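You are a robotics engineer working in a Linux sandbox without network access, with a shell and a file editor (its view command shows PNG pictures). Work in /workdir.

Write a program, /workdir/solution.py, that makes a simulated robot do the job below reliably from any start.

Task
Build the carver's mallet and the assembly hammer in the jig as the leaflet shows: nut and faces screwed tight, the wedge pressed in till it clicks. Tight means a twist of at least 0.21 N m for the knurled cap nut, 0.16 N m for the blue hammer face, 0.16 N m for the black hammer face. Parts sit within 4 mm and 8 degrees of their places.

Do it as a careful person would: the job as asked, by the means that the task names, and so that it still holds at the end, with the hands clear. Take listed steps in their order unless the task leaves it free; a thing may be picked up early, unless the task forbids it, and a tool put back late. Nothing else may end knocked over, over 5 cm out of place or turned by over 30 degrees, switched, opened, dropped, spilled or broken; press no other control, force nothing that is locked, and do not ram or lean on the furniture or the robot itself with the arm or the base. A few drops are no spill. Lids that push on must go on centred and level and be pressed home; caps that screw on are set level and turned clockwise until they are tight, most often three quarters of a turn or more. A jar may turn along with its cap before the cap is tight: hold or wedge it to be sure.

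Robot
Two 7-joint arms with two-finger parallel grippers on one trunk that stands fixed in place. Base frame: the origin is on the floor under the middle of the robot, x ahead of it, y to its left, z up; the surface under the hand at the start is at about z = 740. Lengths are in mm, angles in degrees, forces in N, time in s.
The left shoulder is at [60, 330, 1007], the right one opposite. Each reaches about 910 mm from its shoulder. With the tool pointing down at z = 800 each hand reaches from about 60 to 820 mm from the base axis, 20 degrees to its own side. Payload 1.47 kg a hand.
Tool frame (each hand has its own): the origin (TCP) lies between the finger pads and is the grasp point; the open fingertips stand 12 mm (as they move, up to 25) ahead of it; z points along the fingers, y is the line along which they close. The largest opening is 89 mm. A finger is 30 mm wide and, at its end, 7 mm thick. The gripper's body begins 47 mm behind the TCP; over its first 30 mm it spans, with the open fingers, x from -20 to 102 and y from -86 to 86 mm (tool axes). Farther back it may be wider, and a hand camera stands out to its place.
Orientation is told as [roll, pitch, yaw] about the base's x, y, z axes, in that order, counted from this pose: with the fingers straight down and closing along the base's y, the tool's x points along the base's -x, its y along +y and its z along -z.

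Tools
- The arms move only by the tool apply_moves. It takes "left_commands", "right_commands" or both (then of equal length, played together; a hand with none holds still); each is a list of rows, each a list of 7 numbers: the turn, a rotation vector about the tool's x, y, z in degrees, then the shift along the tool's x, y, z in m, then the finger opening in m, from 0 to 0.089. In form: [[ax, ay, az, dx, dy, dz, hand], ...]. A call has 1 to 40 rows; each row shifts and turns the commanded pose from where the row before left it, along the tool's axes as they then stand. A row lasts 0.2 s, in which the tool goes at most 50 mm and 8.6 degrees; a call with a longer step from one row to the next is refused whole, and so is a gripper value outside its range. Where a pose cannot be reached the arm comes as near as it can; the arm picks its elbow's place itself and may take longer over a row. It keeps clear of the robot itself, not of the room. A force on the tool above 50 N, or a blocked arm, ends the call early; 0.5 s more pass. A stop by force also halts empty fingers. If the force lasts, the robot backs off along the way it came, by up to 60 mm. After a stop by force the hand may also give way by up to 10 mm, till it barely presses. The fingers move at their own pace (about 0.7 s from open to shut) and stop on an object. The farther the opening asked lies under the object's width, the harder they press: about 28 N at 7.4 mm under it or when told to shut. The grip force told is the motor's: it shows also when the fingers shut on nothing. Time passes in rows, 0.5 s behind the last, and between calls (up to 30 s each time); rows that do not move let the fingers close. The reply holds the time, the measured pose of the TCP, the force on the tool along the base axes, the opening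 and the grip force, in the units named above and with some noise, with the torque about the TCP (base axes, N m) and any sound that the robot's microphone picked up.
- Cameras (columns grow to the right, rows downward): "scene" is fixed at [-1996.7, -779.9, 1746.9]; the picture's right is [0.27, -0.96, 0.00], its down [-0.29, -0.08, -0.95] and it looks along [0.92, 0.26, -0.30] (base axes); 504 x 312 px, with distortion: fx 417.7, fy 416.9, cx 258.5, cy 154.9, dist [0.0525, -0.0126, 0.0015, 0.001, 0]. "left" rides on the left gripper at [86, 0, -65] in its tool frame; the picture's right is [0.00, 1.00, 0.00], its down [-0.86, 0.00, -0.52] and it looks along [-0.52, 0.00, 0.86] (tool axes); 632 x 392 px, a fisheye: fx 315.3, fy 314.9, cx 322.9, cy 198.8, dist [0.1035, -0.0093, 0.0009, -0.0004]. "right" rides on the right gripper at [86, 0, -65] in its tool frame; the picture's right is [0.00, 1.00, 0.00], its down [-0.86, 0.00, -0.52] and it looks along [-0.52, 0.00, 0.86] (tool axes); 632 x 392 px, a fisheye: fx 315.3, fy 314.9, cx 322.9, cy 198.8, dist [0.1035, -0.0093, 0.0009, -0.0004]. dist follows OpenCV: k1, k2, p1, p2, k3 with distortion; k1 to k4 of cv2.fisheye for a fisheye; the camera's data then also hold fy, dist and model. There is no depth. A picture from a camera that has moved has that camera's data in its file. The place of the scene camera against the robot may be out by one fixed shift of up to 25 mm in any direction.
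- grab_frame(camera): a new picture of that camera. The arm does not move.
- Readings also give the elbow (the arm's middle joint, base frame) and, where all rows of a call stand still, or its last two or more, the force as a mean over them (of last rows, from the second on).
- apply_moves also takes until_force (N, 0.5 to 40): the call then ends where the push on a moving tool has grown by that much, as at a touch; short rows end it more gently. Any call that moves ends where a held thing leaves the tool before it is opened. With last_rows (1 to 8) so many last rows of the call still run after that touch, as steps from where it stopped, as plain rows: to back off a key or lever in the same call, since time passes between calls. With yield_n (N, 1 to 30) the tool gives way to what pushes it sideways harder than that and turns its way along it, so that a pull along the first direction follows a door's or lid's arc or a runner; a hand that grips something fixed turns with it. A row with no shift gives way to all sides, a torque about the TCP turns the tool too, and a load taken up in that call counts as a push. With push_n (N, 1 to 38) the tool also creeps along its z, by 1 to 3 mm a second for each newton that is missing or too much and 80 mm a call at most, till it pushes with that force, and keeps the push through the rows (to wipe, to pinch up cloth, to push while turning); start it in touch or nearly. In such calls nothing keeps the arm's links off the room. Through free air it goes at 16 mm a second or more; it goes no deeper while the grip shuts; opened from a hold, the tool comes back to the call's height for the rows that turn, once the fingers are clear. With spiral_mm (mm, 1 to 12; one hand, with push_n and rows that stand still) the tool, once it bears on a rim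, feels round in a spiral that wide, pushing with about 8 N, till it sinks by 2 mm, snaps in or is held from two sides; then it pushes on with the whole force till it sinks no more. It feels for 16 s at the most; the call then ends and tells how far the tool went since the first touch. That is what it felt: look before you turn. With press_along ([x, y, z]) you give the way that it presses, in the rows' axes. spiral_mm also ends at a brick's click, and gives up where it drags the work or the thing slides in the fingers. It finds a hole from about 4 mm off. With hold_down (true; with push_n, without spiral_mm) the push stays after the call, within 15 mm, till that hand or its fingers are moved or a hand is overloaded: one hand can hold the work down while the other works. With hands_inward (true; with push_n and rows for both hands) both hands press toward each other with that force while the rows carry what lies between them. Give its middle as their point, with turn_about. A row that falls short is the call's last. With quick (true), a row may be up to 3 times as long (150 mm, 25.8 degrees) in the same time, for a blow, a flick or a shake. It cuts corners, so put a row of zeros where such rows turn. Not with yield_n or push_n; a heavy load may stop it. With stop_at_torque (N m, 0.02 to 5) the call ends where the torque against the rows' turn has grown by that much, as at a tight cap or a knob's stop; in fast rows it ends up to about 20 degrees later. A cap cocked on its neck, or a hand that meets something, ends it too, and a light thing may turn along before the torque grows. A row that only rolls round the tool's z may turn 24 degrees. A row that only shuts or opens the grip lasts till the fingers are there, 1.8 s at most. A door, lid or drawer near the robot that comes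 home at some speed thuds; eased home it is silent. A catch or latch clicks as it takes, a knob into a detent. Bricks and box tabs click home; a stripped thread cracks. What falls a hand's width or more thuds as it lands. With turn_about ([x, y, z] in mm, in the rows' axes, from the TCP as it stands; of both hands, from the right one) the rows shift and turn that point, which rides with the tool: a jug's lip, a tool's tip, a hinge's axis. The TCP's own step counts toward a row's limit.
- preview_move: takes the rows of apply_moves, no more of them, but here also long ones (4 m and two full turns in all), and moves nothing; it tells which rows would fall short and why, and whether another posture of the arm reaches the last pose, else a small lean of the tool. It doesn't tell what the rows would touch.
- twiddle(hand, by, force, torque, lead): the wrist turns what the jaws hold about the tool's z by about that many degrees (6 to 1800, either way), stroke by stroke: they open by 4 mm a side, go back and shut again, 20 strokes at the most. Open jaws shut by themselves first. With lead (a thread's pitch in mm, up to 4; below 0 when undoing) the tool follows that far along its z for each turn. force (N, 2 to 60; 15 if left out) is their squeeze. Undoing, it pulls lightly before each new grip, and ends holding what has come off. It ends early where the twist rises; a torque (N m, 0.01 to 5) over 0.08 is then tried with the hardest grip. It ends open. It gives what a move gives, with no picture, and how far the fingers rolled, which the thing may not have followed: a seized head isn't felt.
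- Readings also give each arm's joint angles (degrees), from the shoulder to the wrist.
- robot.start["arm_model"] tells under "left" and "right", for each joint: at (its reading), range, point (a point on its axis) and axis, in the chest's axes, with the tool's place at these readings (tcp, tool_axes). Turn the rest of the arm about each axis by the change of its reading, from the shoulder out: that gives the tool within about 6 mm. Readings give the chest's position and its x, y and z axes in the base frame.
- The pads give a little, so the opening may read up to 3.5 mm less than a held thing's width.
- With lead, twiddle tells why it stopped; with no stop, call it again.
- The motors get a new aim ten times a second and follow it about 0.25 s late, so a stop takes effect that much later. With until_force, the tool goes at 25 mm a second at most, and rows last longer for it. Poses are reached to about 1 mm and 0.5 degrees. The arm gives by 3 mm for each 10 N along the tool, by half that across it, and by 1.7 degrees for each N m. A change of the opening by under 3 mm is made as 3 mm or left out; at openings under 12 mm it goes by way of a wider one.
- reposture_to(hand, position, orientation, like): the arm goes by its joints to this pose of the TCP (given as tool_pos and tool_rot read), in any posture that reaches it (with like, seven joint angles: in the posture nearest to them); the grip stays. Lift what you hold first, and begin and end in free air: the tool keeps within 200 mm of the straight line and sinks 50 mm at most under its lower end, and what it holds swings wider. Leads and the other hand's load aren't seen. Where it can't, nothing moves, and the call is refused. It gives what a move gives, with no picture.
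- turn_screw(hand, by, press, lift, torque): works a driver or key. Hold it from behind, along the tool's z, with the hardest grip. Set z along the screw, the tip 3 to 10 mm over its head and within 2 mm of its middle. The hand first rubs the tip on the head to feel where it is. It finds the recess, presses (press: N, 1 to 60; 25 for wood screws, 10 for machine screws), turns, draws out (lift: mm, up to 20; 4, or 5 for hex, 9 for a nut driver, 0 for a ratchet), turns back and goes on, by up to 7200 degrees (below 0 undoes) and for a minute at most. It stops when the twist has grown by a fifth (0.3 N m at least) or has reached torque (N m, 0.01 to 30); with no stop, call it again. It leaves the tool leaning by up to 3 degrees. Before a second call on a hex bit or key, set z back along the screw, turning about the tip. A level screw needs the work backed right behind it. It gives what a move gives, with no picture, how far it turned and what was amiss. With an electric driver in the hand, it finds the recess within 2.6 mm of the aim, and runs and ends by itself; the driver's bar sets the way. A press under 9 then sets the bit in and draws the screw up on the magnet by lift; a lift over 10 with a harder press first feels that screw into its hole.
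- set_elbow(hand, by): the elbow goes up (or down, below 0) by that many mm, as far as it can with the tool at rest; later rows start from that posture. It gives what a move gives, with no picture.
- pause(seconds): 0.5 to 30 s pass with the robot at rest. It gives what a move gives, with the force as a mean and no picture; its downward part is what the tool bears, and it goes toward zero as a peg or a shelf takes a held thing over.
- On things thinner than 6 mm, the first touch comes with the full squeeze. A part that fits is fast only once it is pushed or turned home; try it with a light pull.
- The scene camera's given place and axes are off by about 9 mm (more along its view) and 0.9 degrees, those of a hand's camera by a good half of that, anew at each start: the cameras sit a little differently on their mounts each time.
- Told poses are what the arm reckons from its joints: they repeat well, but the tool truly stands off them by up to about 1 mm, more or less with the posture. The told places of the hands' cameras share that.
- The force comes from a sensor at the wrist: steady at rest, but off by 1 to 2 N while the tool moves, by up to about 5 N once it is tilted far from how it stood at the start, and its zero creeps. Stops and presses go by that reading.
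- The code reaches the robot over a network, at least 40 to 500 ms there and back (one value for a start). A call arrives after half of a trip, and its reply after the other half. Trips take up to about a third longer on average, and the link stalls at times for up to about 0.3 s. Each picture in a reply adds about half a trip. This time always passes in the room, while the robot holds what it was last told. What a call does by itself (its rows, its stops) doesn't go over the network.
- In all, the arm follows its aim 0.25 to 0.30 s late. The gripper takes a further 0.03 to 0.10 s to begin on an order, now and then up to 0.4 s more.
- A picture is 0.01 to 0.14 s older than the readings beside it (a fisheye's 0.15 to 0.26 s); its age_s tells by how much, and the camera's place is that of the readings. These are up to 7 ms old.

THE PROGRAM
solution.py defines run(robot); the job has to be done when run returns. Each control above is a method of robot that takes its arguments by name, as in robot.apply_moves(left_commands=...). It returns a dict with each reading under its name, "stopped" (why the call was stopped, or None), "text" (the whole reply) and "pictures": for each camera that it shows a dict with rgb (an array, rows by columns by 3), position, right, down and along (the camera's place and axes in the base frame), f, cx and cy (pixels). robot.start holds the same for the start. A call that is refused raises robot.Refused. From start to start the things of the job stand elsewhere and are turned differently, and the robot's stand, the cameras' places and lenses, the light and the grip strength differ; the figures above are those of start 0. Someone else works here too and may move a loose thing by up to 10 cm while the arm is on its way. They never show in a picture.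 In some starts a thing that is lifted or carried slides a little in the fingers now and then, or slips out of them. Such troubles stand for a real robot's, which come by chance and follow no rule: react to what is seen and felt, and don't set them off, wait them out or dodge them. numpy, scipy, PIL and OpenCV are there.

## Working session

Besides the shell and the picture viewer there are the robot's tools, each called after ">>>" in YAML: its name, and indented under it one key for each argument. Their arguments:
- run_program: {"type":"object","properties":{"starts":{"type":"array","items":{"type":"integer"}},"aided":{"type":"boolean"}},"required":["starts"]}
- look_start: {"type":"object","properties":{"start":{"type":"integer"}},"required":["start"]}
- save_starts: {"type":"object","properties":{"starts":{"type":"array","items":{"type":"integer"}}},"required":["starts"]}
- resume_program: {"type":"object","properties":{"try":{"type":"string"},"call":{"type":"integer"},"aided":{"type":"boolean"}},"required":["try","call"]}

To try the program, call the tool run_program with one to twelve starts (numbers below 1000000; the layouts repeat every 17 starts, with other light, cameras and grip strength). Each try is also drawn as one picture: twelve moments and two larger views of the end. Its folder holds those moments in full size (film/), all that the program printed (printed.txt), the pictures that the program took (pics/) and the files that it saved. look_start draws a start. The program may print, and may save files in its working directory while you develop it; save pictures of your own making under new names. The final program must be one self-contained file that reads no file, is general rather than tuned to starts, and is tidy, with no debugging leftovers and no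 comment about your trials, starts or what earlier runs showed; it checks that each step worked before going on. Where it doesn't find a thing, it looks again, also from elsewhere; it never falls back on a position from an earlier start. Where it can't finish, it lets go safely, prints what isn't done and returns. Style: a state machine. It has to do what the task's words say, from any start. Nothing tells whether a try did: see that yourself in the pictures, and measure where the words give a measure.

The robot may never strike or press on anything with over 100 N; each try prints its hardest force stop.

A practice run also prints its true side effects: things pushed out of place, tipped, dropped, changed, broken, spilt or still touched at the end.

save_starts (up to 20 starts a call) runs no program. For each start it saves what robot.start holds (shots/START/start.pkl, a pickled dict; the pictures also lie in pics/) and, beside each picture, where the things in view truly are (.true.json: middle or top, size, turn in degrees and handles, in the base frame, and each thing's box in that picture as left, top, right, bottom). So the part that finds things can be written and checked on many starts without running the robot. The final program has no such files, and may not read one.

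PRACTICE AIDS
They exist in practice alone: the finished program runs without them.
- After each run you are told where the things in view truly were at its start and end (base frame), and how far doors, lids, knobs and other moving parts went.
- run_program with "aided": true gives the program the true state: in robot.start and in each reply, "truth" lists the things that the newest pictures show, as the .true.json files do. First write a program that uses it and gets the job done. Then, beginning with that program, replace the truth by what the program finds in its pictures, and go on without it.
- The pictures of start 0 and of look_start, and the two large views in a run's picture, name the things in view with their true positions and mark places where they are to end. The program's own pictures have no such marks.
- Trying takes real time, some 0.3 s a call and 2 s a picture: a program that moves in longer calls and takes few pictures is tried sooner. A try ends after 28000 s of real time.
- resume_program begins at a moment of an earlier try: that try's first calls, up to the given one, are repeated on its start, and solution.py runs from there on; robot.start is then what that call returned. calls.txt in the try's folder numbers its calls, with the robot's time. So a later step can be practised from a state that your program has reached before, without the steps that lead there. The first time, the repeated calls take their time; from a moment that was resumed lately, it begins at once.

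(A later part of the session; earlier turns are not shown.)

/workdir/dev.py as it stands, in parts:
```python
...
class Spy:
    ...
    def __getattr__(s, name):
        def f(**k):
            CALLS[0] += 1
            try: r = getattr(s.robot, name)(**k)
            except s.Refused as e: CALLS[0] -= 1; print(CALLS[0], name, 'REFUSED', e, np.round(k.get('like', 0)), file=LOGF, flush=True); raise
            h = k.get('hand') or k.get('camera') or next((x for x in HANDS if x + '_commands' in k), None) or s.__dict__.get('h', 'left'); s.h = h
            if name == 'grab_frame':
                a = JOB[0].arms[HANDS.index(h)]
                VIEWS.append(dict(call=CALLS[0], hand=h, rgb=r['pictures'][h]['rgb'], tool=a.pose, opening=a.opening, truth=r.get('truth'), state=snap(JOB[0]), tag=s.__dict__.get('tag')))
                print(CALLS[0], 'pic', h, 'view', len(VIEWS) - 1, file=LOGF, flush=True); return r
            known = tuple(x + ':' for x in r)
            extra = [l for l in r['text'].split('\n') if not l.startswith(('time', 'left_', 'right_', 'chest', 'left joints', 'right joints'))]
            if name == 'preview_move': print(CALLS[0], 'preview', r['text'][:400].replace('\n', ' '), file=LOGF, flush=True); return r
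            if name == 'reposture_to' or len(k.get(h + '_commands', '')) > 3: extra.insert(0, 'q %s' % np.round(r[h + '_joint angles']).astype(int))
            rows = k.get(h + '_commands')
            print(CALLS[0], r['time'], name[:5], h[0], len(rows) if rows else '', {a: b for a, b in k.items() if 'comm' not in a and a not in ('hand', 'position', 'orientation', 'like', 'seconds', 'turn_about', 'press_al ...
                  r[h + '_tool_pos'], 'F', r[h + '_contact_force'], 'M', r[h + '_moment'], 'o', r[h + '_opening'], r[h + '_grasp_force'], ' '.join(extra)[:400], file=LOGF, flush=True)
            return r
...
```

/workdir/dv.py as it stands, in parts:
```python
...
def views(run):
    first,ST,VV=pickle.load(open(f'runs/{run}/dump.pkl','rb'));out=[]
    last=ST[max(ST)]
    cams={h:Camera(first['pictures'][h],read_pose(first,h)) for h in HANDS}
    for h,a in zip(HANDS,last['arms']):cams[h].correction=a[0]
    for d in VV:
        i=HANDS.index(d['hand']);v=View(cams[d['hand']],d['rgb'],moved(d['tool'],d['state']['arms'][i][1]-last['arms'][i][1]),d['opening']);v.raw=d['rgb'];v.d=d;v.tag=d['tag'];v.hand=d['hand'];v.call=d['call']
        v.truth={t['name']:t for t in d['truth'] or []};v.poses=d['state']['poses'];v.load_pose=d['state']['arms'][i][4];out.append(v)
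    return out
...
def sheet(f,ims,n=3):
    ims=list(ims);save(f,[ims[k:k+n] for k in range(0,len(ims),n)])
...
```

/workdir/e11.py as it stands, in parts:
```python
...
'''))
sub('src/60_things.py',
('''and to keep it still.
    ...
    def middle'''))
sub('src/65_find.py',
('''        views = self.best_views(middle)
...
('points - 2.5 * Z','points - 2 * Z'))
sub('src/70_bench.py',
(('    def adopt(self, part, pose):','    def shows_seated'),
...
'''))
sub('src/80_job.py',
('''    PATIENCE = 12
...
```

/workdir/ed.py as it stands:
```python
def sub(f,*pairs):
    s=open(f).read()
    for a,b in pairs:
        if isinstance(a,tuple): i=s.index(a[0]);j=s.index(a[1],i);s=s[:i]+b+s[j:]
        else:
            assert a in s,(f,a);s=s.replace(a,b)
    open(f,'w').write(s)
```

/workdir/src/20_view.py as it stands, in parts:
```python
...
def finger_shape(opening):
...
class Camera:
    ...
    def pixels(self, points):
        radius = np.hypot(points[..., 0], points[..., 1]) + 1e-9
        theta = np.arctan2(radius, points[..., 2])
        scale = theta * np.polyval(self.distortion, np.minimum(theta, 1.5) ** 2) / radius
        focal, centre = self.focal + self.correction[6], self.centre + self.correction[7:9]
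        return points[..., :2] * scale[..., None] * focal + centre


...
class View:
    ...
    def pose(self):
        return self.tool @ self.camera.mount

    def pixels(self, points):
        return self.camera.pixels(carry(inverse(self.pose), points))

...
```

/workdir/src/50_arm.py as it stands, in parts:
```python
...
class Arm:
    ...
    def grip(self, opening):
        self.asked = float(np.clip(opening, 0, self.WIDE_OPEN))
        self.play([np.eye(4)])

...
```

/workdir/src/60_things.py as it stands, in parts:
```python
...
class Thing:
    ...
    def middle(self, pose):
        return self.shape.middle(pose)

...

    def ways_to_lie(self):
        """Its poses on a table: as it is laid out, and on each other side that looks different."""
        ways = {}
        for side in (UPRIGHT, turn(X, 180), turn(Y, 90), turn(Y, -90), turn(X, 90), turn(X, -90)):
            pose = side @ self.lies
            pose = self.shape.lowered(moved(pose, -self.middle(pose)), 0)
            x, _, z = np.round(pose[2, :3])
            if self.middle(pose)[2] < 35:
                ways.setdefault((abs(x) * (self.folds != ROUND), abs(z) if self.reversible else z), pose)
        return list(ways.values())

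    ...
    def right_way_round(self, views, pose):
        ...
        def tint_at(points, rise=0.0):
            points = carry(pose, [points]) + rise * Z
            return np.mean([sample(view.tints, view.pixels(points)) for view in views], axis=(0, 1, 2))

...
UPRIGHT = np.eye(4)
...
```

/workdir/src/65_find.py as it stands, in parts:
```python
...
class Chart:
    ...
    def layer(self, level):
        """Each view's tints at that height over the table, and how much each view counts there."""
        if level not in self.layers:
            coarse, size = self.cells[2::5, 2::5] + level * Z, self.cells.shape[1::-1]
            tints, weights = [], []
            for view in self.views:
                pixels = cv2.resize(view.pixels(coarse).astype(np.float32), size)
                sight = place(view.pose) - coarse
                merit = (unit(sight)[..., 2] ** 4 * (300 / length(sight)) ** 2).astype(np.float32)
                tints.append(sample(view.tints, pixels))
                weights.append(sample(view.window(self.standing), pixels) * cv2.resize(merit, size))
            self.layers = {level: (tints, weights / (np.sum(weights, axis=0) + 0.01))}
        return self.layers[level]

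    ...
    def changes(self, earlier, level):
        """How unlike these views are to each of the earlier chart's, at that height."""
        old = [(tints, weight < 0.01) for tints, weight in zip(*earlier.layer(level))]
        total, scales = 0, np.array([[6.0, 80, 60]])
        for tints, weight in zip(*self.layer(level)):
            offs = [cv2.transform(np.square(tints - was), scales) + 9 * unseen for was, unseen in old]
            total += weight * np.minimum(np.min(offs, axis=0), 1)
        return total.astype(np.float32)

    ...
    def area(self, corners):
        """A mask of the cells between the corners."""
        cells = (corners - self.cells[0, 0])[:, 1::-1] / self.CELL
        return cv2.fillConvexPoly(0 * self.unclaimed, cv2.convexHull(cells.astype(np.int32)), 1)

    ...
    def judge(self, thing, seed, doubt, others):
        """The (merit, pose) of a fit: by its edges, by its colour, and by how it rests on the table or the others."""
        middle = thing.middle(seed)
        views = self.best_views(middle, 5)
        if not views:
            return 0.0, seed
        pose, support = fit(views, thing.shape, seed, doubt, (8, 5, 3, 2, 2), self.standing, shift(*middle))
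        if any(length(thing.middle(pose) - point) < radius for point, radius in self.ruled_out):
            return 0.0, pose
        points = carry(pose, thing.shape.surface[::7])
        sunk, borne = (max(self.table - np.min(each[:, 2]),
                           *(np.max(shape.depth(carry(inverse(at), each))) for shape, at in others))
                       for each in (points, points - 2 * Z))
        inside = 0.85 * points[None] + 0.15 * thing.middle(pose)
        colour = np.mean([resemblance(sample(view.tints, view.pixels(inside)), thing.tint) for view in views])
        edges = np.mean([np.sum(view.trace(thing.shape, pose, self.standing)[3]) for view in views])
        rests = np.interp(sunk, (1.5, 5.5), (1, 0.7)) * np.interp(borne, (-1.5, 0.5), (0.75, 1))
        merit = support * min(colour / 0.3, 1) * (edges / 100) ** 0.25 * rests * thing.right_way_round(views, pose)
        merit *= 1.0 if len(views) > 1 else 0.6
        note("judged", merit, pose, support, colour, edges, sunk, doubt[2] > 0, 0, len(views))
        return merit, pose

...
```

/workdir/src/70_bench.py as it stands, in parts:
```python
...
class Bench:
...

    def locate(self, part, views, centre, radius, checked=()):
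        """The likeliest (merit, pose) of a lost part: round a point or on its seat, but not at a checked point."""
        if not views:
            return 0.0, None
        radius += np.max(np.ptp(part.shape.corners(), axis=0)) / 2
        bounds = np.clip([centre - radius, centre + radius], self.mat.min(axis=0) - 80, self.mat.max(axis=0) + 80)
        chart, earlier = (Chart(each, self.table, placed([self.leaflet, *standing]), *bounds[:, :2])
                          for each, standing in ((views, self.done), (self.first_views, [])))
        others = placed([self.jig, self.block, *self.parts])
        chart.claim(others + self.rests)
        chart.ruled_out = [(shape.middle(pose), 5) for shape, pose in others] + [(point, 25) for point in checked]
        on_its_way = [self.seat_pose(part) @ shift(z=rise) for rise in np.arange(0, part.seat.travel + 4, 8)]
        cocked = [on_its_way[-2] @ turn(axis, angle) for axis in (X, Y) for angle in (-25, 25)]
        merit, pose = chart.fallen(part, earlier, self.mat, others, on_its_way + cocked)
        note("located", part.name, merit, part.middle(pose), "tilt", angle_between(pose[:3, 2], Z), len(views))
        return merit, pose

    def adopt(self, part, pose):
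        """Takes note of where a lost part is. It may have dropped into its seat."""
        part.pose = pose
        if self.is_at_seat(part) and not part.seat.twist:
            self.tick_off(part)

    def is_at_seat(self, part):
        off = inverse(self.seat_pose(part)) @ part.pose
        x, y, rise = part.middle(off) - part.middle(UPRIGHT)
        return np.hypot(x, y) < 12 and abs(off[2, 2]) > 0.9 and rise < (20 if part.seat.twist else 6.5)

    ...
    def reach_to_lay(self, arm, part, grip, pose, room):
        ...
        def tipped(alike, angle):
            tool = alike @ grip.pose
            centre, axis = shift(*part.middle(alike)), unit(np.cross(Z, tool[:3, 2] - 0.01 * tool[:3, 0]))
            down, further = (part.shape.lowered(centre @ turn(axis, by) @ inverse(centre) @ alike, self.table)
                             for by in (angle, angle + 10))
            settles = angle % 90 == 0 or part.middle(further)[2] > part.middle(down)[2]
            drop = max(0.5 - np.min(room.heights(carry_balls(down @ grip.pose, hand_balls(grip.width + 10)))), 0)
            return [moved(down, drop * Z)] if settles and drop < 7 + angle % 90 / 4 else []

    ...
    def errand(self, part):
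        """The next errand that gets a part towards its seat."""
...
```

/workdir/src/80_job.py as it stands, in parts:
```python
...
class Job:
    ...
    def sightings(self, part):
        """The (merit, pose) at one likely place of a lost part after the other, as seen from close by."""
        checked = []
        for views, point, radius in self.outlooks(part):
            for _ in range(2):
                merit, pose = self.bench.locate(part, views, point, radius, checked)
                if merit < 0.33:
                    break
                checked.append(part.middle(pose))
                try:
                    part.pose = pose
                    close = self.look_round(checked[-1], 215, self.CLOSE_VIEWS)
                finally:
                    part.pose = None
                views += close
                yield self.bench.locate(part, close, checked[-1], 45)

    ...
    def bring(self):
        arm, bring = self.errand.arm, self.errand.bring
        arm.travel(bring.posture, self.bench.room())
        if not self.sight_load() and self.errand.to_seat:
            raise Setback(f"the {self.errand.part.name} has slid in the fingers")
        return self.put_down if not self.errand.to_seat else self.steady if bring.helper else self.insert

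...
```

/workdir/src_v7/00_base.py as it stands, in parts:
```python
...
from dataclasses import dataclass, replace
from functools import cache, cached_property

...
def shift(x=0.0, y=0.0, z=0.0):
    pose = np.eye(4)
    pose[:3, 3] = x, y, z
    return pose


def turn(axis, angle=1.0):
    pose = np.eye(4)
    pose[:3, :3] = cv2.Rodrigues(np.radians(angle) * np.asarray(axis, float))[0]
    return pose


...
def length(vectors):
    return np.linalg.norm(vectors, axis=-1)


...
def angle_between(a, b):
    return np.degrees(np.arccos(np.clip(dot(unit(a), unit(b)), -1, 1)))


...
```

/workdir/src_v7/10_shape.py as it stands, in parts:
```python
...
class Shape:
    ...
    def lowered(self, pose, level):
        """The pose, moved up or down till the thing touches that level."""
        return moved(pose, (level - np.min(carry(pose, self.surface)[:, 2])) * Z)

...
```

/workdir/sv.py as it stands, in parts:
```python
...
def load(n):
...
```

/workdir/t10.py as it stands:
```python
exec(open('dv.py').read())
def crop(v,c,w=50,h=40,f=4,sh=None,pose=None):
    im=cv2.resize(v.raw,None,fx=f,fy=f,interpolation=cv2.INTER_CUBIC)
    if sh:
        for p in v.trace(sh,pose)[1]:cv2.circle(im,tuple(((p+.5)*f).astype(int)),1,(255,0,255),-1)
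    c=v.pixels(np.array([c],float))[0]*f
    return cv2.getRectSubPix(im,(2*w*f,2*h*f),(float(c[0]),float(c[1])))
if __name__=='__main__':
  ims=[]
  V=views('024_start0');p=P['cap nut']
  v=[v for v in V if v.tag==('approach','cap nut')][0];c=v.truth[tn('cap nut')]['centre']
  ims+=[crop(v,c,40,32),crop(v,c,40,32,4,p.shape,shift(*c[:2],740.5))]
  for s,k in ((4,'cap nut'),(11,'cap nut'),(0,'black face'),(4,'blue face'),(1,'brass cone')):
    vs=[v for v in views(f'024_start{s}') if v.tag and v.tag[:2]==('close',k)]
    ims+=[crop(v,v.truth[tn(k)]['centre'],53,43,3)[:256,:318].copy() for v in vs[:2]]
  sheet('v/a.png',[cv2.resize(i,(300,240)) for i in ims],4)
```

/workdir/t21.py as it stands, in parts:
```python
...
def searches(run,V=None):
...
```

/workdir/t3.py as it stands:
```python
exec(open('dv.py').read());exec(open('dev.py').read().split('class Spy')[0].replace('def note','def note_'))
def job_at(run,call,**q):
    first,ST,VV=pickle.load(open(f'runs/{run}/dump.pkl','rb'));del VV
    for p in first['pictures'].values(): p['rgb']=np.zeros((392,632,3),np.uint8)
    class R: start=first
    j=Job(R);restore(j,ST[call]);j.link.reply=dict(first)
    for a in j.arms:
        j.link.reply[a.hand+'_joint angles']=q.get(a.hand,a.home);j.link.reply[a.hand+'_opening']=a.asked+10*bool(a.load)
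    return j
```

```bash
cd /workdir; cat > t25.py <<'E'
# t25.py run first last part: crops of views round the true place
exec(open('t21.py').read().split("if __name__=='__main__':\n  ims")[0])
ims=[]
for a in sys.argv[1:]:
    run,i,j,name=a.split(':');V=views(run)[int(i):int(j)+1]
    T=[v.truth.get(tn(name)) for v in V];print(run,[t and (t['centre'],t['tilt']) for t in T])
    c=np.array([t for t in T if t][-1]['centre'],float)
    ims+=[crop(v,c,128,96,2,None,None) for v in V];ims+=[0*ims[0]]*(-len(ims)%5)
sheet('v/a.png',ims,5)
E
OMP_NUM_THREADS=1 python3 t25.py "028_start93:175:183:cap nut" "028_start99:283:291:cap nut"
```

```text
028_start93 [([561.0, -79.0, 762.0], 180), ([561.0, -79.0, 762.0], 180), ([561.0, -79.0, 762.0], 180), ([561.0, -79.0, 762.0], 180), ([561.0, -79.0, 762.0], 180), ([561.0, -79.0, 762.0], 180), ([561.0, -79.0, 762.0], 180), ([561.0, -79.0, 762.0], 180), ([561.0, -79.0, 762.0], 180)]
028_start99 [([565.0, 174.0, 751.0], 164), ([565.0, 174.0, 751.0], 164), ([565.0, 174.0, 751.0], 164), ([565.0, 174.0, 751.0], 164), ([565.0, 174.0, 751.0], 164), ([565.0, 174.0, 751.0], 164), ([565.0, 174.0, 751.0], 164), ([565.0, 174.0, 751.0], 164), ([565.0, 174.0, 751.0], 164)]
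```

View /workdir/v/a.png

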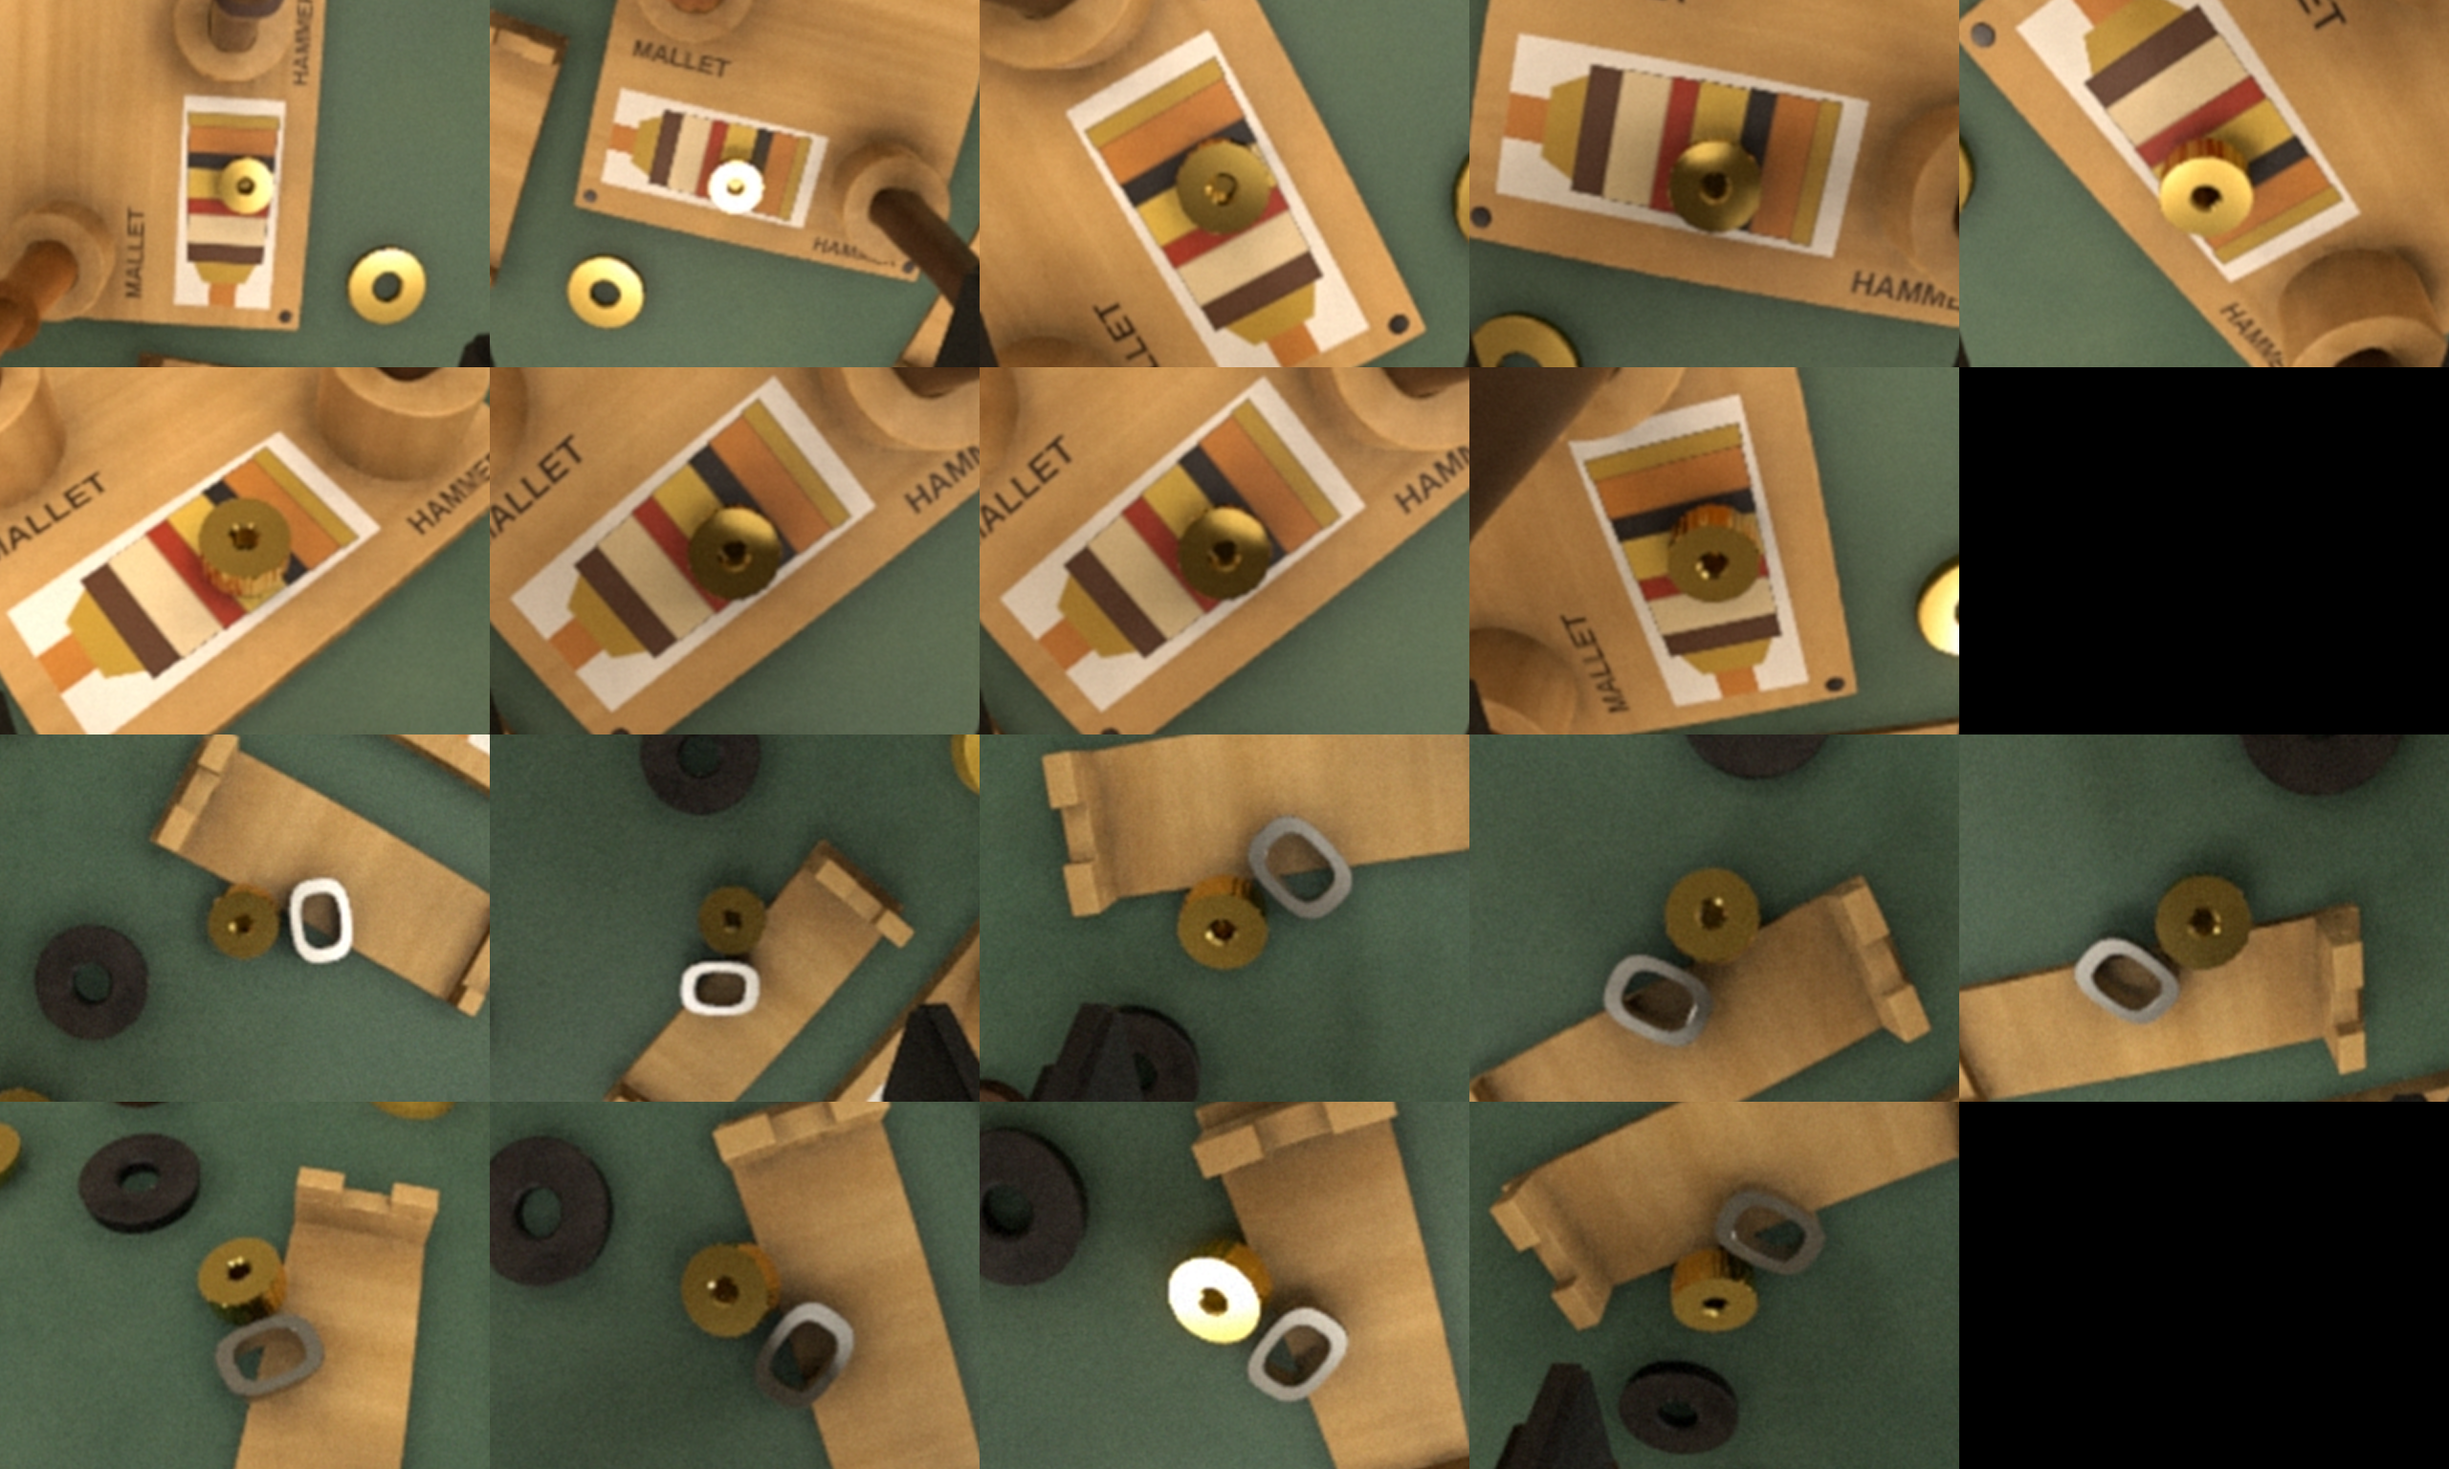

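```bash
cd /workdir; cp -r src src_v8; cat ed.py; cat > e12.py <<'E'
exec(open('ed.py').read())
sub('src/70_bench.py',
('''    def locate(self, part, views, centre, radius, checked=()):
        """The likeliest (merit, pose) of a lost part: round a point or on its seat, but not at a checked point."""''',
'''    def locate(self, part, views, centre, radius, checked=(), guesses=()):
        """The likeliest (merit, pose) of a lost part: round a point or on its seat, but not at a checked point."""'''),
('others, on_its_way + cocked)','others, [*guesses, *on_its_way, *cocked])'),
('''        part.pose = pose
        if self.is_at_seat(part) and not''','''        part.pose = part.right_side_up(pose)
        if self.is_at_seat(part) and not'''),
('part.middle(further)[2] > part.middle(down)[2]\n','part.middle(further)[2] > part.middle(down)[2] - 0.2\n'))
sub('src/60_things.py',
('''    def ways_to_lie(self):''','''    def right_side_up(self, pose):
        """Of a reversible thing's two poses that come to the same, the more upright one."""
        if self.reversible and pose[2, 2] < 0:
            return pose @ shift(*2 * self.middle(UPRIGHT)) @ turn(Y, 180)
        return pose

    def ways_to_lie(self):'''))
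sub('src/80_job.py',('self.bench.locate(part, close, checked[-1], 45)','self.bench.locate(part, close, checked[-1], 45, guesses=[pose])'))
sub('dev.py',("VIEWS.append(dict(call=CALLS[0], hand=h, rgb=r['pictures'][h]['rgb'], tool","open('views.raw', 'ab').write(np.ascontiguousarray(r['pictures'][h]['rgb'], np.uint8).tobytes())\n                VIEWS.append(dict(call=CALLS[0], hand=h, tool"))
sub('dv.py',("    last=ST[max(ST)]\n","    last=ST[max(ST)]\n    if VV and 'rgb' not in VV[0]:\n        for d,x in zip(VV,np.fromfile(f'runs/{run}/views.raw',np.uint8).reshape(-1,392,632,3)):d['rgb']=x\n"))
E
python3 e12.py; grep -n "def middle" -A4 src/10_shape.py; grep -n "def head_shape" -A22 src/15_parts.py; cat src/20_view.py
```

```text
def sub(f,*pairs):
    s=open(f).read()
    for a,b in pairs:
        if isinstance(a,tuple): i=s.index(a[0]);j=s.index(a[1],i);s=s[:i]+b+s[j:]
        else:
            assert a in s,(f,a);s=s.replace(a,b)
    open(f,'w').write(s)
89:    def middle(self, pose):
90-        corners = self.corners()
91-        return carry(pose, (corners.min(axis=0) + corners.max(axis=0)) / 2)
92-
93-    @cached_property
91:def head_shape():
92-    shape = Shape()
93-    barrel = [(-HEAD_END, 22.8), (-22, 25), (0, 25.3), (22, 25), (HEAD_END, 22.8)]
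94-    for end in (-1, 1):
95-        shape.add_rim(end * HEAD_END * Z, 22.8, 22.8, end, 1, rounding=3.0)
96-        shape.add_rim(end * STUD_END * Z, 3.1, 3.1, end, 1)
97-        shape.add_rim(end * 32.9 * Z, 23.8, 23.8, 0, 1)
98-        shape.add_rim(end * 40.2 * Z, 23.2, 23.2, 0, 1)
99-    lying = shift(z=HEAD_AXIS) @ turn(X, 90)
100-    shape.edges[:, :12] = (shape.edges[:, :12].reshape(-1, 4, 3) @ lying[:3, :3].T).reshape(-1, 12)
101-    shape.edges[:, 2] = np.clip(shape.edges[:, 2] + HEAD_AXIS, 0, 2 * HEAD_AXIS)
102-    shape.add_turned(barrel, lying)
103-    shape.add_turned([(-STUD_END, 3.1), (STUD_END, 3.1)], lying)
104-    shape.hollows.append(lambda points: abs(points[..., 2] - HEAD_AXIS) - HEAD_AXIS)
105-    skin = shape.skins[0][0]
106-    skin[..., 2] = np.clip(skin[..., 2], 0, 2 * HEAD_AXIS)
107-    for z, facing in ((0, -1), (2 * HEAD_AXIS, 1)):
108-        shape.add_rim(z * Z, 9.0, 12.4, facing, 0, 2.9)
109-    return shape
110-
111-
112-def block_shape():
113-    shape = Shape(3.0)
# ----------------------------------------------------------------- cameras

def fingertip(opening):
    """How far the fingertips stand ahead of the TCP: they swing on 55 mm links."""
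    return np.sqrt(55.0 ** 2 - (opening / 2 - 8.9) ** 2) - 30.0


def finger_shape(opening):
    shape, tip = Shape(), fingertip(opening)
    for side in (-1, 1):
        for inner, outer, front, back in ((0, 8, 0, 25), (0, 16, 25, 45), (-6, 42, 45, 70)):
            near, far = sorted((side * (opening / 2 + inner), side * (opening / 2 + outer)))
            shape.add_box((-15.5, near, tip - back), (15.5, far, tip - front), edges=False)
    return shape


class Camera:
    """A hand's fisheye, with corrections to the mount and lens that the robot tells."""

    DOUBT = np.array([4, 4, 4, 0.6, 0.6, 0.6, 1.0, 1.0, 1.0])

    def __init__(self, picture, tool):
        told = shift(*picture["position"])
        axes = np.array([picture["right"], picture["down"], picture["along"]]).T
        told[:3, :3] = Rotation.from_matrix(axes).as_matrix()
        self.told_mount = inverse(tool) @ told
        self.focal = np.array([picture["f"], picture["fy"]])
        self.centre = np.array([picture["cx"], picture["cy"]])
        self.distortion = np.r_[1.0, picture["dist"]][::-1]
        self.correction = np.zeros(len(self.DOUBT))

    @property
    def mount(self):
        return self.told_mount @ nudge(self.correction)

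    def pixels(self, points):
        radius = np.hypot(points[..., 0], points[..., 1]) + 1e-9
        theta = np.arctan2(radius, points[..., 2])
        scale = theta * np.polyval(self.distortion, np.minimum(theta, 1.5) ** 2) / radius
        focal, centre = self.focal + self.correction[6], self.centre + self.correction[7:9]
        return points[..., :2] * scale[..., None] * focal + centre


def sample(image, pixels, outside=0):
    flat = pixels.reshape(len(pixels), -1, 2).astype(np.float32)
    values = cv2.remap(image, flat, None, cv2.INTER_LINEAR, borderValue=[outside] * 4)
    return values.reshape(pixels.shape[:-1] + image.shape[2:])


def unscreened(points, eye, things):
    """Which points have none of the (shape, pose) things between them and the eye."""
    seen = np.ones(len(points), bool)
    for shape, pose in things:
        back = inverse(pose)
        seen[seen] = ~shape.screens(carry(back, points[seen]), carry(back, eye))
    return seen


class View:
    """One picture of a hand's camera, taken at rest."""

    def __init__(self, camera, rgb, tool, opening):
        self.camera, self.tool = camera, tool
        self.rgb = cv2.GaussianBlur(np.asarray(rgb, np.float32), (0, 0), 0.7)
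        self.noise = 0.3 + np.median(length(np.diff(self.rgb, axis=1)))
        self.fingers = finger_shape(opening)

    @cached_property
    def tints(self):
        """Brightness, redness and blueness of each pixel, less those of the mat, the least red wide area."""
        red, green, blue = np.log(self.rgb + 12).transpose(2, 0, 1)
        tints = np.dstack([(red + green + blue) / 3, red - green, blue - green])
        some = tints[::3, ::3].reshape(-1, 3)
        return tints - np.median(some[abs(some[:, 1] - np.percentile(some[:, 1], 14)) < 0.05], axis=0)

    @property
    def pose(self):
        return self.tool @ self.camera.mount

    def pixels(self, points):
        return self.camera.pixels(carry(inverse(self.pose), points))

    def window(self, others):
        """A mask of the pixels that lie clear of the fingers and of the other (shape, pose)."""
        mask = np.zeros(self.rgb.shape[:2], np.uint8)
        mask[5:-5, 5:-5] = 1
        for shape, pose in [(self.fingers, self.tool), *others]:
            for centre, half, _ in shape.bulk:
                corners = self.pixels(carry(pose @ centre, CORNERS * np.add(half, 3)))
                cv2.fillConvexPoly(mask, cv2.convexHull(corners.astype(np.int32)), 0)
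        return mask

    def shows(self, points, others=()):
        """Which points lie in the picture, with neither the fingers nor the other (shape, pose) before them."""
        pixels = self.pixels(points)
        seen = np.all((pixels > 4) & (pixels < np.array(self.rgb.shape[1::-1]) - 5), axis=-1)
        seen[seen] = unscreened(points[seen], place(self.pose), [(self.fingers, self.tool), *others])
        return seen

    def trace(self, shape, pose, others=()):
        """The visible outline of a shape: its points, their pixels, the normals there, and weights."""
        points, tangents, weights = shape.outline(place(inverse(pose) @ self.pose))
        seen = self.shows(carry(pose, points), others)
        points, tangents = points[seen], tangents[seen]
        pixels = self.pixels(carry(pose, points))
        way = unit(self.pixels(carry(pose, points + 0.1 * tangents)) - pixels)
        return points, pixels, way[:, ::-1] * (1, -1), weights[seen]

    def nearest_edges(self, pixels, normals, reach):
        """For each pixel the distance along its normal to the likeliest edge, and how clear that is."""
        steps = np.arange(-np.ceil(reach) - 1.5, np.ceil(reach) + 1.6, 0.5)
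        line = pixels[:, None] + steps[:, None] * normals[:, None]
        aside = (normals[:, ::-1] * (1, -1))[:, None]
        before, middle, after = (sample(self.rgb, line + k * aside) for k in (-1.3, 0, 1.3))
        colour = (before + middle + after) / 3
        slope = length(colour[:, 2:] - colour[:, :-2])
        askew = length(after - before)[:, 2:-2] / 2.6
        left, top, right, steps = slope[:, :-2], slope[:, 1:-1], slope[:, 2:], steps[2:-2]
        peak = (top >= left) & (top > right) & (top > 1.5 * askew)
        clear = peak * np.clip(top / self.noise - 1.0, 0, None)
        best = np.argmax(np.sqrt(clear) * np.exp(-(steps / reach) ** 2), axis=1)
        left, top, right, clear = (a[np.arange(len(best)), best] for a in (left, top, right, clear))
        offsets = steps[best] + 0.25 * (left - right) / np.minimum(left - 2 * top + right, -1e-6)
        return np.where(clear > 0, offsets, 0.0), clear / (clear + 1.0)


@dataclass
class Match:
    """Outline points of a shape and the picture's edges that they belong on."""
    view: View
    points: np.ndarray
    targets: np.ndarray
    normals: np.ndarray
    weights: np.ndarray
    clear: np.ndarray

    def gaps(self, pose):
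        return dot(self.view.pixels(carry(pose, self.points)) - self.targets, self.normals)

    def support(self, pose):
        return np.sum(self.weights * np.minimum(2 * self.clear, 1) * np.exp(-(self.gaps(pose) / 1.3) ** 2))


def match_outline(view, shape, pose, reach, others=()):
    points, pixels, normals, weights = view.trace(shape, pose, others)
    if len(points) < 8:
        return None
    offsets, clear = view.nearest_edges(pixels, normals, reach)
    return Match(view, points, pixels + offsets[:, None] * normals, normals, weights, clear)


def fit(views, shape, pose, doubt, reaches=(5, 3, 2), others=(), frame=None, cameras=(), settled=None):
    """Moves a shape, and corrects the given cameras, till its outline lies on the pictures' edges.

    Doubt: how far it may shift along and turn about the axes of the frame. Settled: matches known beforehand.
    Returns the pose and the share of the outline that the pictures bear out.
    """
    frame = shift(*place(pose)) if frame is None else frame
    start = inverse(frame) @ pose
    doubt = np.concatenate([doubt] + [camera.DOUBT for camera in cameras])
    state = np.concatenate([np.zeros(6)] + [camera.correction for camera in cameras])
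    free = np.flatnonzero(doubt)

    def adopt(values):
        for camera, correction in zip(cameras, values[6:].reshape(-1, len(Camera.DOUBT))):
            camera.correction = correction.copy()
        return frame @ nudge(values) @ start

    def gaps(values):
        trial = adopt(values)
        return np.concatenate([match.gaps(trial) for match in matches])

    for reach in reaches:
        matches = settled or list(filter(None, (match_outline(view, shape, pose, reach, others) for view in views)))
        if not matches:
            return pose, 0.0
        now = gaps(state)
        slopes = np.array([gaps(state + 0.01 * way) - now for way in np.eye(len(state))[free]]).T / 0.01
        trust, step = np.concatenate([match.weights * match.clear for match in matches]), np.zeros(len(free))
        for scale in (reach, reach / 2, reach / 3):
            weighted = slopes.T * trust / (1 + ((now + slopes @ step) / scale) ** 2)
            step = -np.linalg.solve(weighted @ slopes + np.diag(doubt[free] ** -2.0),
                                    weighted @ now + state[free] / doubt[free] ** 2)
        state[free] += step
        pose = adopt(state)
    return pose, sum(match.support(pose) for match in matches) / sum(match.weights.sum() for match in matches)
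```

```bash
cd /workdir; cat > e13.py <<'E'
exec(open('ed.py').read())
sub('src/20_view.py',
('''def sample(image, pixels, outside=0):
    flat = pixels.reshape(len(pixels), -1, 2).astype(np.float32)
    values = cv2.remap(image, flat, None, cv2.INTER_LINEAR, borderValue=[outside] * 4)
''','''def sample(image, pixels):
    flat = pixels.reshape(len(pixels), -1, 2).astype(np.float32)
    values = cv2.remap(image, flat, None, cv2.INTER_LINEAR).astype(np.float32)
'''),
(('''    """One picture of a hand's camera, taken at rest."""''','''    @property
    def pose(self):'''),'''    """One picture of a hand's camera, taken at rest. Its images are kept as scaled integers to save memory."""

    RGB_SCALE, TINT_SCALE = 100, 5000

    def __init__(self, camera, rgb, tool, opening):
        self.camera, self.tool = camera, tool
        self.fingers = finger_shape(opening)
        smooth = cv2.GaussianBlur(np.asarray(rgb, np.float32), (0, 0), 0.7)
        self.noise = 0.3 + np.median(length(np.diff(smooth, axis=1)))
        self.rgb = (self.RGB_SCALE * smooth).astype(np.int16)
        red, green, blue = np.log(smooth + 12).transpose(2, 0, 1)
        tints = np.dstack([(red + green + blue) / 3, red - green, blue - green])
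        some = tints[::3, ::3].reshape(-1, 3)
        mat = np.median(some[abs(some[:, 1] - np.percentile(some[:, 1], 14)) < 0.05], axis=0)
        self.tint_image = (self.TINT_SCALE * (tints - mat)).astype(np.int16)

    def tints(self, pixels):
        """Brightness, redness and blueness at these pixels, less those of the mat, the least red wide area."""
        return sample(self.tint_image, pixels) / self.TINT_SCALE

'''),
('(sample(self.rgb, line + k * aside) for k','(sample(self.rgb, line + k * aside) / self.RGB_SCALE for k'))
sub('src/60_things.py',('sample(view.tints, view.pixels(points))','view.tints(view.pixels(points))'))
sub('src/65_find.py',('sample(view.tints, pixels)','view.tints(pixels)'),('sample(view.tints, view.pixels(inside))','view.tints(view.pixels(inside))'),
('''        if level not in self.layers:
''','''        if level not in self.layers:
            self.layers.clear()
'''),
('self.layers = {level: (tints, weights / (np.sum(weights, axis=0) + 0.01))}','self.layers[level] = tints, weights / (sum(weights) + 0.01)'),
('''            offs = [cv2.transform(np.square(tints - was), scales) + 9 * unseen for was, unseen in old]
            total += weight * np.minimum(np.min(offs, axis=0), 1)
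        return total.astype(np.float32)''','''            offs = (cv2.transform(np.square(tints - was), scales) + unseen for was, unseen in old)
            total += weight * reduce(np.minimum, offs, 1)
        return total'''))
E
python3 e13.py; sed -n 1,30p src/00_base.py; sed -i 's/^from functools import cache, cached_property$/from functools import cache, cached_property, reduce/' src/00_base.py; OMP_NUM_THREADS=1 python3 tmem.py; cat tdet2.py t24.py
```

```text
"""Builds the carver's mallet and the assembly hammer in their jig.

Lengths are mm, angles degrees, forces N. A pose is a 4 x 4 matrix.
"""
import itertools
import re
from collections import Counter
from dataclasses import dataclass, replace
from functools import cache, cached_property

import cv2
import numpy as np
from scipy.ndimage import binary_fill_holes, distance_transform_edt
from scipy.sparse.csgraph import shortest_path
from scipy.spatial import ConvexHull
from scipy.spatial.distance import cdist
from scipy.spatial.transform import Rotation

HANDS = ("left", "right")
X, Y, Z = np.eye(3)
CORNERS = np.array(list(itertools.product((-1, 1), repeat=3)))


# ---------------------------------------------------------------- geometry

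def shift(x=0.0, y=0.0, z=0.0):
    pose = np.eye(4)
    pose[:3, 3] = x, y, z
    return pose

import ['94756', '94416', '47616'] 0.4
bench ['102100', '102100', '53192'] 0.5
views 14 ['176052', '176052', '125828'] 0.6
stock ['266372', '197772', '141420'] 6.3
[]
[347.52776705 -84.6332857  751.27203576]
0.7879917318976837 [347.66581989 -84.11809634 751.27203576]
locate ['417248', '235076', '178436'] 13.5
# survey regression on dev runs
exec(open('t3.py').read());import sys
M=[]
def note(*a):M.append((round(float(a[2]),2),a[1]))
for run in sys.argv[1:]:
    V=views(run);S=[v for v in V if v.tag[0]=='survey'];st=V[len(S)].d['state'];b=Bench([]);b.jig.pose=st['poses']['jig'];b.leaflet.pose=st['poses']['leaflet'];b.table=st['table']
    print([length(place(Chart([v for v in S if v.hand==h][:4],740).jig(b.jig))-place(b.jig.pose)).round().item() for h in HANDS],end=' ')
    T={k:t for v in S for k,t in v.truth.items()};t0=time.time();b.take_stock(S)
    e={p.name:(round(float(length((p.middle(p.pose)-p.middle(st['poses'][p.name]))[:2])),1) if p.pose is not None else 999) for p in b.parts}
    print(run,'%.0fs'%(time.time()-t0),{k:v for k,v in e.items() if v>1.5},sorted(M)[:2]);M.clear()
# t24.py run:part : plan at the last choose state in which the part's place is known and it's next
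exec(open('t3.py').read());import sys
for a in sys.argv[1:]:
    run,name=a.split(':');ST=pickle.load(open(f'runs/{run}/dump.pkl','rb'))[1]
    call=max(k for k in ST if ST[k]['state']=='choose' and ST[k]['poses'][name] is not None and name not in ST[k]['done']);j=job_at(run,call);b=j.bench;p=b.to_do[0];t=time.time()
    e=b.errand(p);print(a,call,e.arm.hand,e.to_seat,e.fetch.grip.width,e.fetch.cost,e.bring.cost,e.bring.topples,time.time()-t)
```

```bash
cd /workdir; export OMP_NUM_THREADS=1; cat > t26.py <<'E'
exec(open('t21.py').read().split("if __name__=='__main__':\n  ims")[0])
run='028_start93';ST=pickle.load(open(f'runs/{run}/dump.pkl','rb'))[1]
for call in [k for k in ST if ST[k]['state']=='choose' and ST[k]['poses']['hammer head'] is not None and abs(ST[k]['poses']['hammer head'][2,2])<.5]:
    j=job_at(run,call);b=j.bench;b.parts[2:]=b.parts[:1:-1];b.done=[p for p in b.parts if p in b.done];p=b.head;t=time.time()
    e=b.errand(p);print(call,e.arm.hand,e.to_seat,e.fetch.grip.width,round(e.fetch.cost),round(e.bring.cost),e.bring.topples,'from',angle_between(p.pose[:3,2],Z),'to',angle_between(e.bring.pose[:3,2],Z),round(time.time()-t))
    for _ in range(3):
        if e.to_seat:break
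        p.pose=p.shape.lowered(e.bring.pose,b.table);e=b.errand(p);print('    then',e.to_seat,angle_between(e.bring.pose[:3,2],Z))
p,t,g,b=[s for s in searches(run) if s[0].name=='cap nut'][2]
m,pose=b.locate(p,g[:2],np.array(t['centre'],float),250);print(m,p.middle(pose))
m,pose=b.locate(p,g[4:9],p.middle(pose),45,guesses=[pose]);print(m,p.middle(pose),angle_between(pose[:3,2],Z),t['centre'])
E
python3 t26.py > o2.txt 2>&1 & python3 tdet2.py 027_start7{7,8,9} 027_start8{0,1,2,3,4,5,6,7,8}; wait; cat o2.txt
```

```text
[2.0, 2.0] 027_start77 10s {} [(0.54, 'brass disc'), (0.6, 'hammer handle')]
[1.0, 1.0] 027_start78 11s {} [(0.6, 'hammer handle'), (0.61, 'hammer head')]
[2.0, 1.0] 027_start79 6s {} [(0.58, 'wedge'), (0.62, 'yellow ring')]
[2.0, 1.0] 027_start80 6s {} [(0.59, 'wedge'), (0.62, 'brass disc')]
[2.0, 2.0] 027_start81 5s {} [(0.54, 'wedge'), (0.59, 'mallet handle')]
[2.0, 3.0] 027_start82 6s {} [(0.55, 'wedge'), (0.62, 'slotted block')]
[1.0, 1.0] 027_start83 6s {} [(0.55, 'wedge'), (0.58, 'yellow ring')]
[1.0, 1.0] 027_start84 5s {} [(0.54, 'mallet handle'), (0.62, 'orange ring')]
[1.0, 1.0] 027_start85 6s {} [(0.59, 'brown ring'), (0.59, 'cream ring')]
[2.0, 1.0] 027_start86 6s {} [(0.59, 'wedge'), (0.63, 'red ring')]
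[2.0, 2.0] 027_start87 6s {} [(0.56, 'wedge'), (0.59, 'brass cone')]
[1.0, 1.0] 027_start88 6s {} [(0.64, 'hammer handle'), (0.66, 'brass disc')]
634 right False 44 2 27 True from 81.82417707752546 to 50.00000000000001 0
    then False 9.999999999999975
    then True 0.14737500740774334
691 right False 44 0 28 True from 90.43519636140066 to 59.99999999999999 0
    then False 9.999999999999975
    then True 0.14737500740774334
754 right False 44 2 27 True from 81.0208688810325 to 50.0 1
    then False 0.0
    then True 0.14737500740774334
820 right False 44 3 27 True from 100.20993890009977 to 50.0 0
    then False 0.0
    then True 0.14737500740774334
882 right False 44 1 26 True from 91.97625539785561 to 50.0 0
    then False 0.0
    then True 0.14737500740774334
1.167569304611799 [559.17 -79.18 760.71]
0.8699078595590359 [561.51 -79.21 761.67] 179.006690547274 [561.0, -79.0, 762.0]
```

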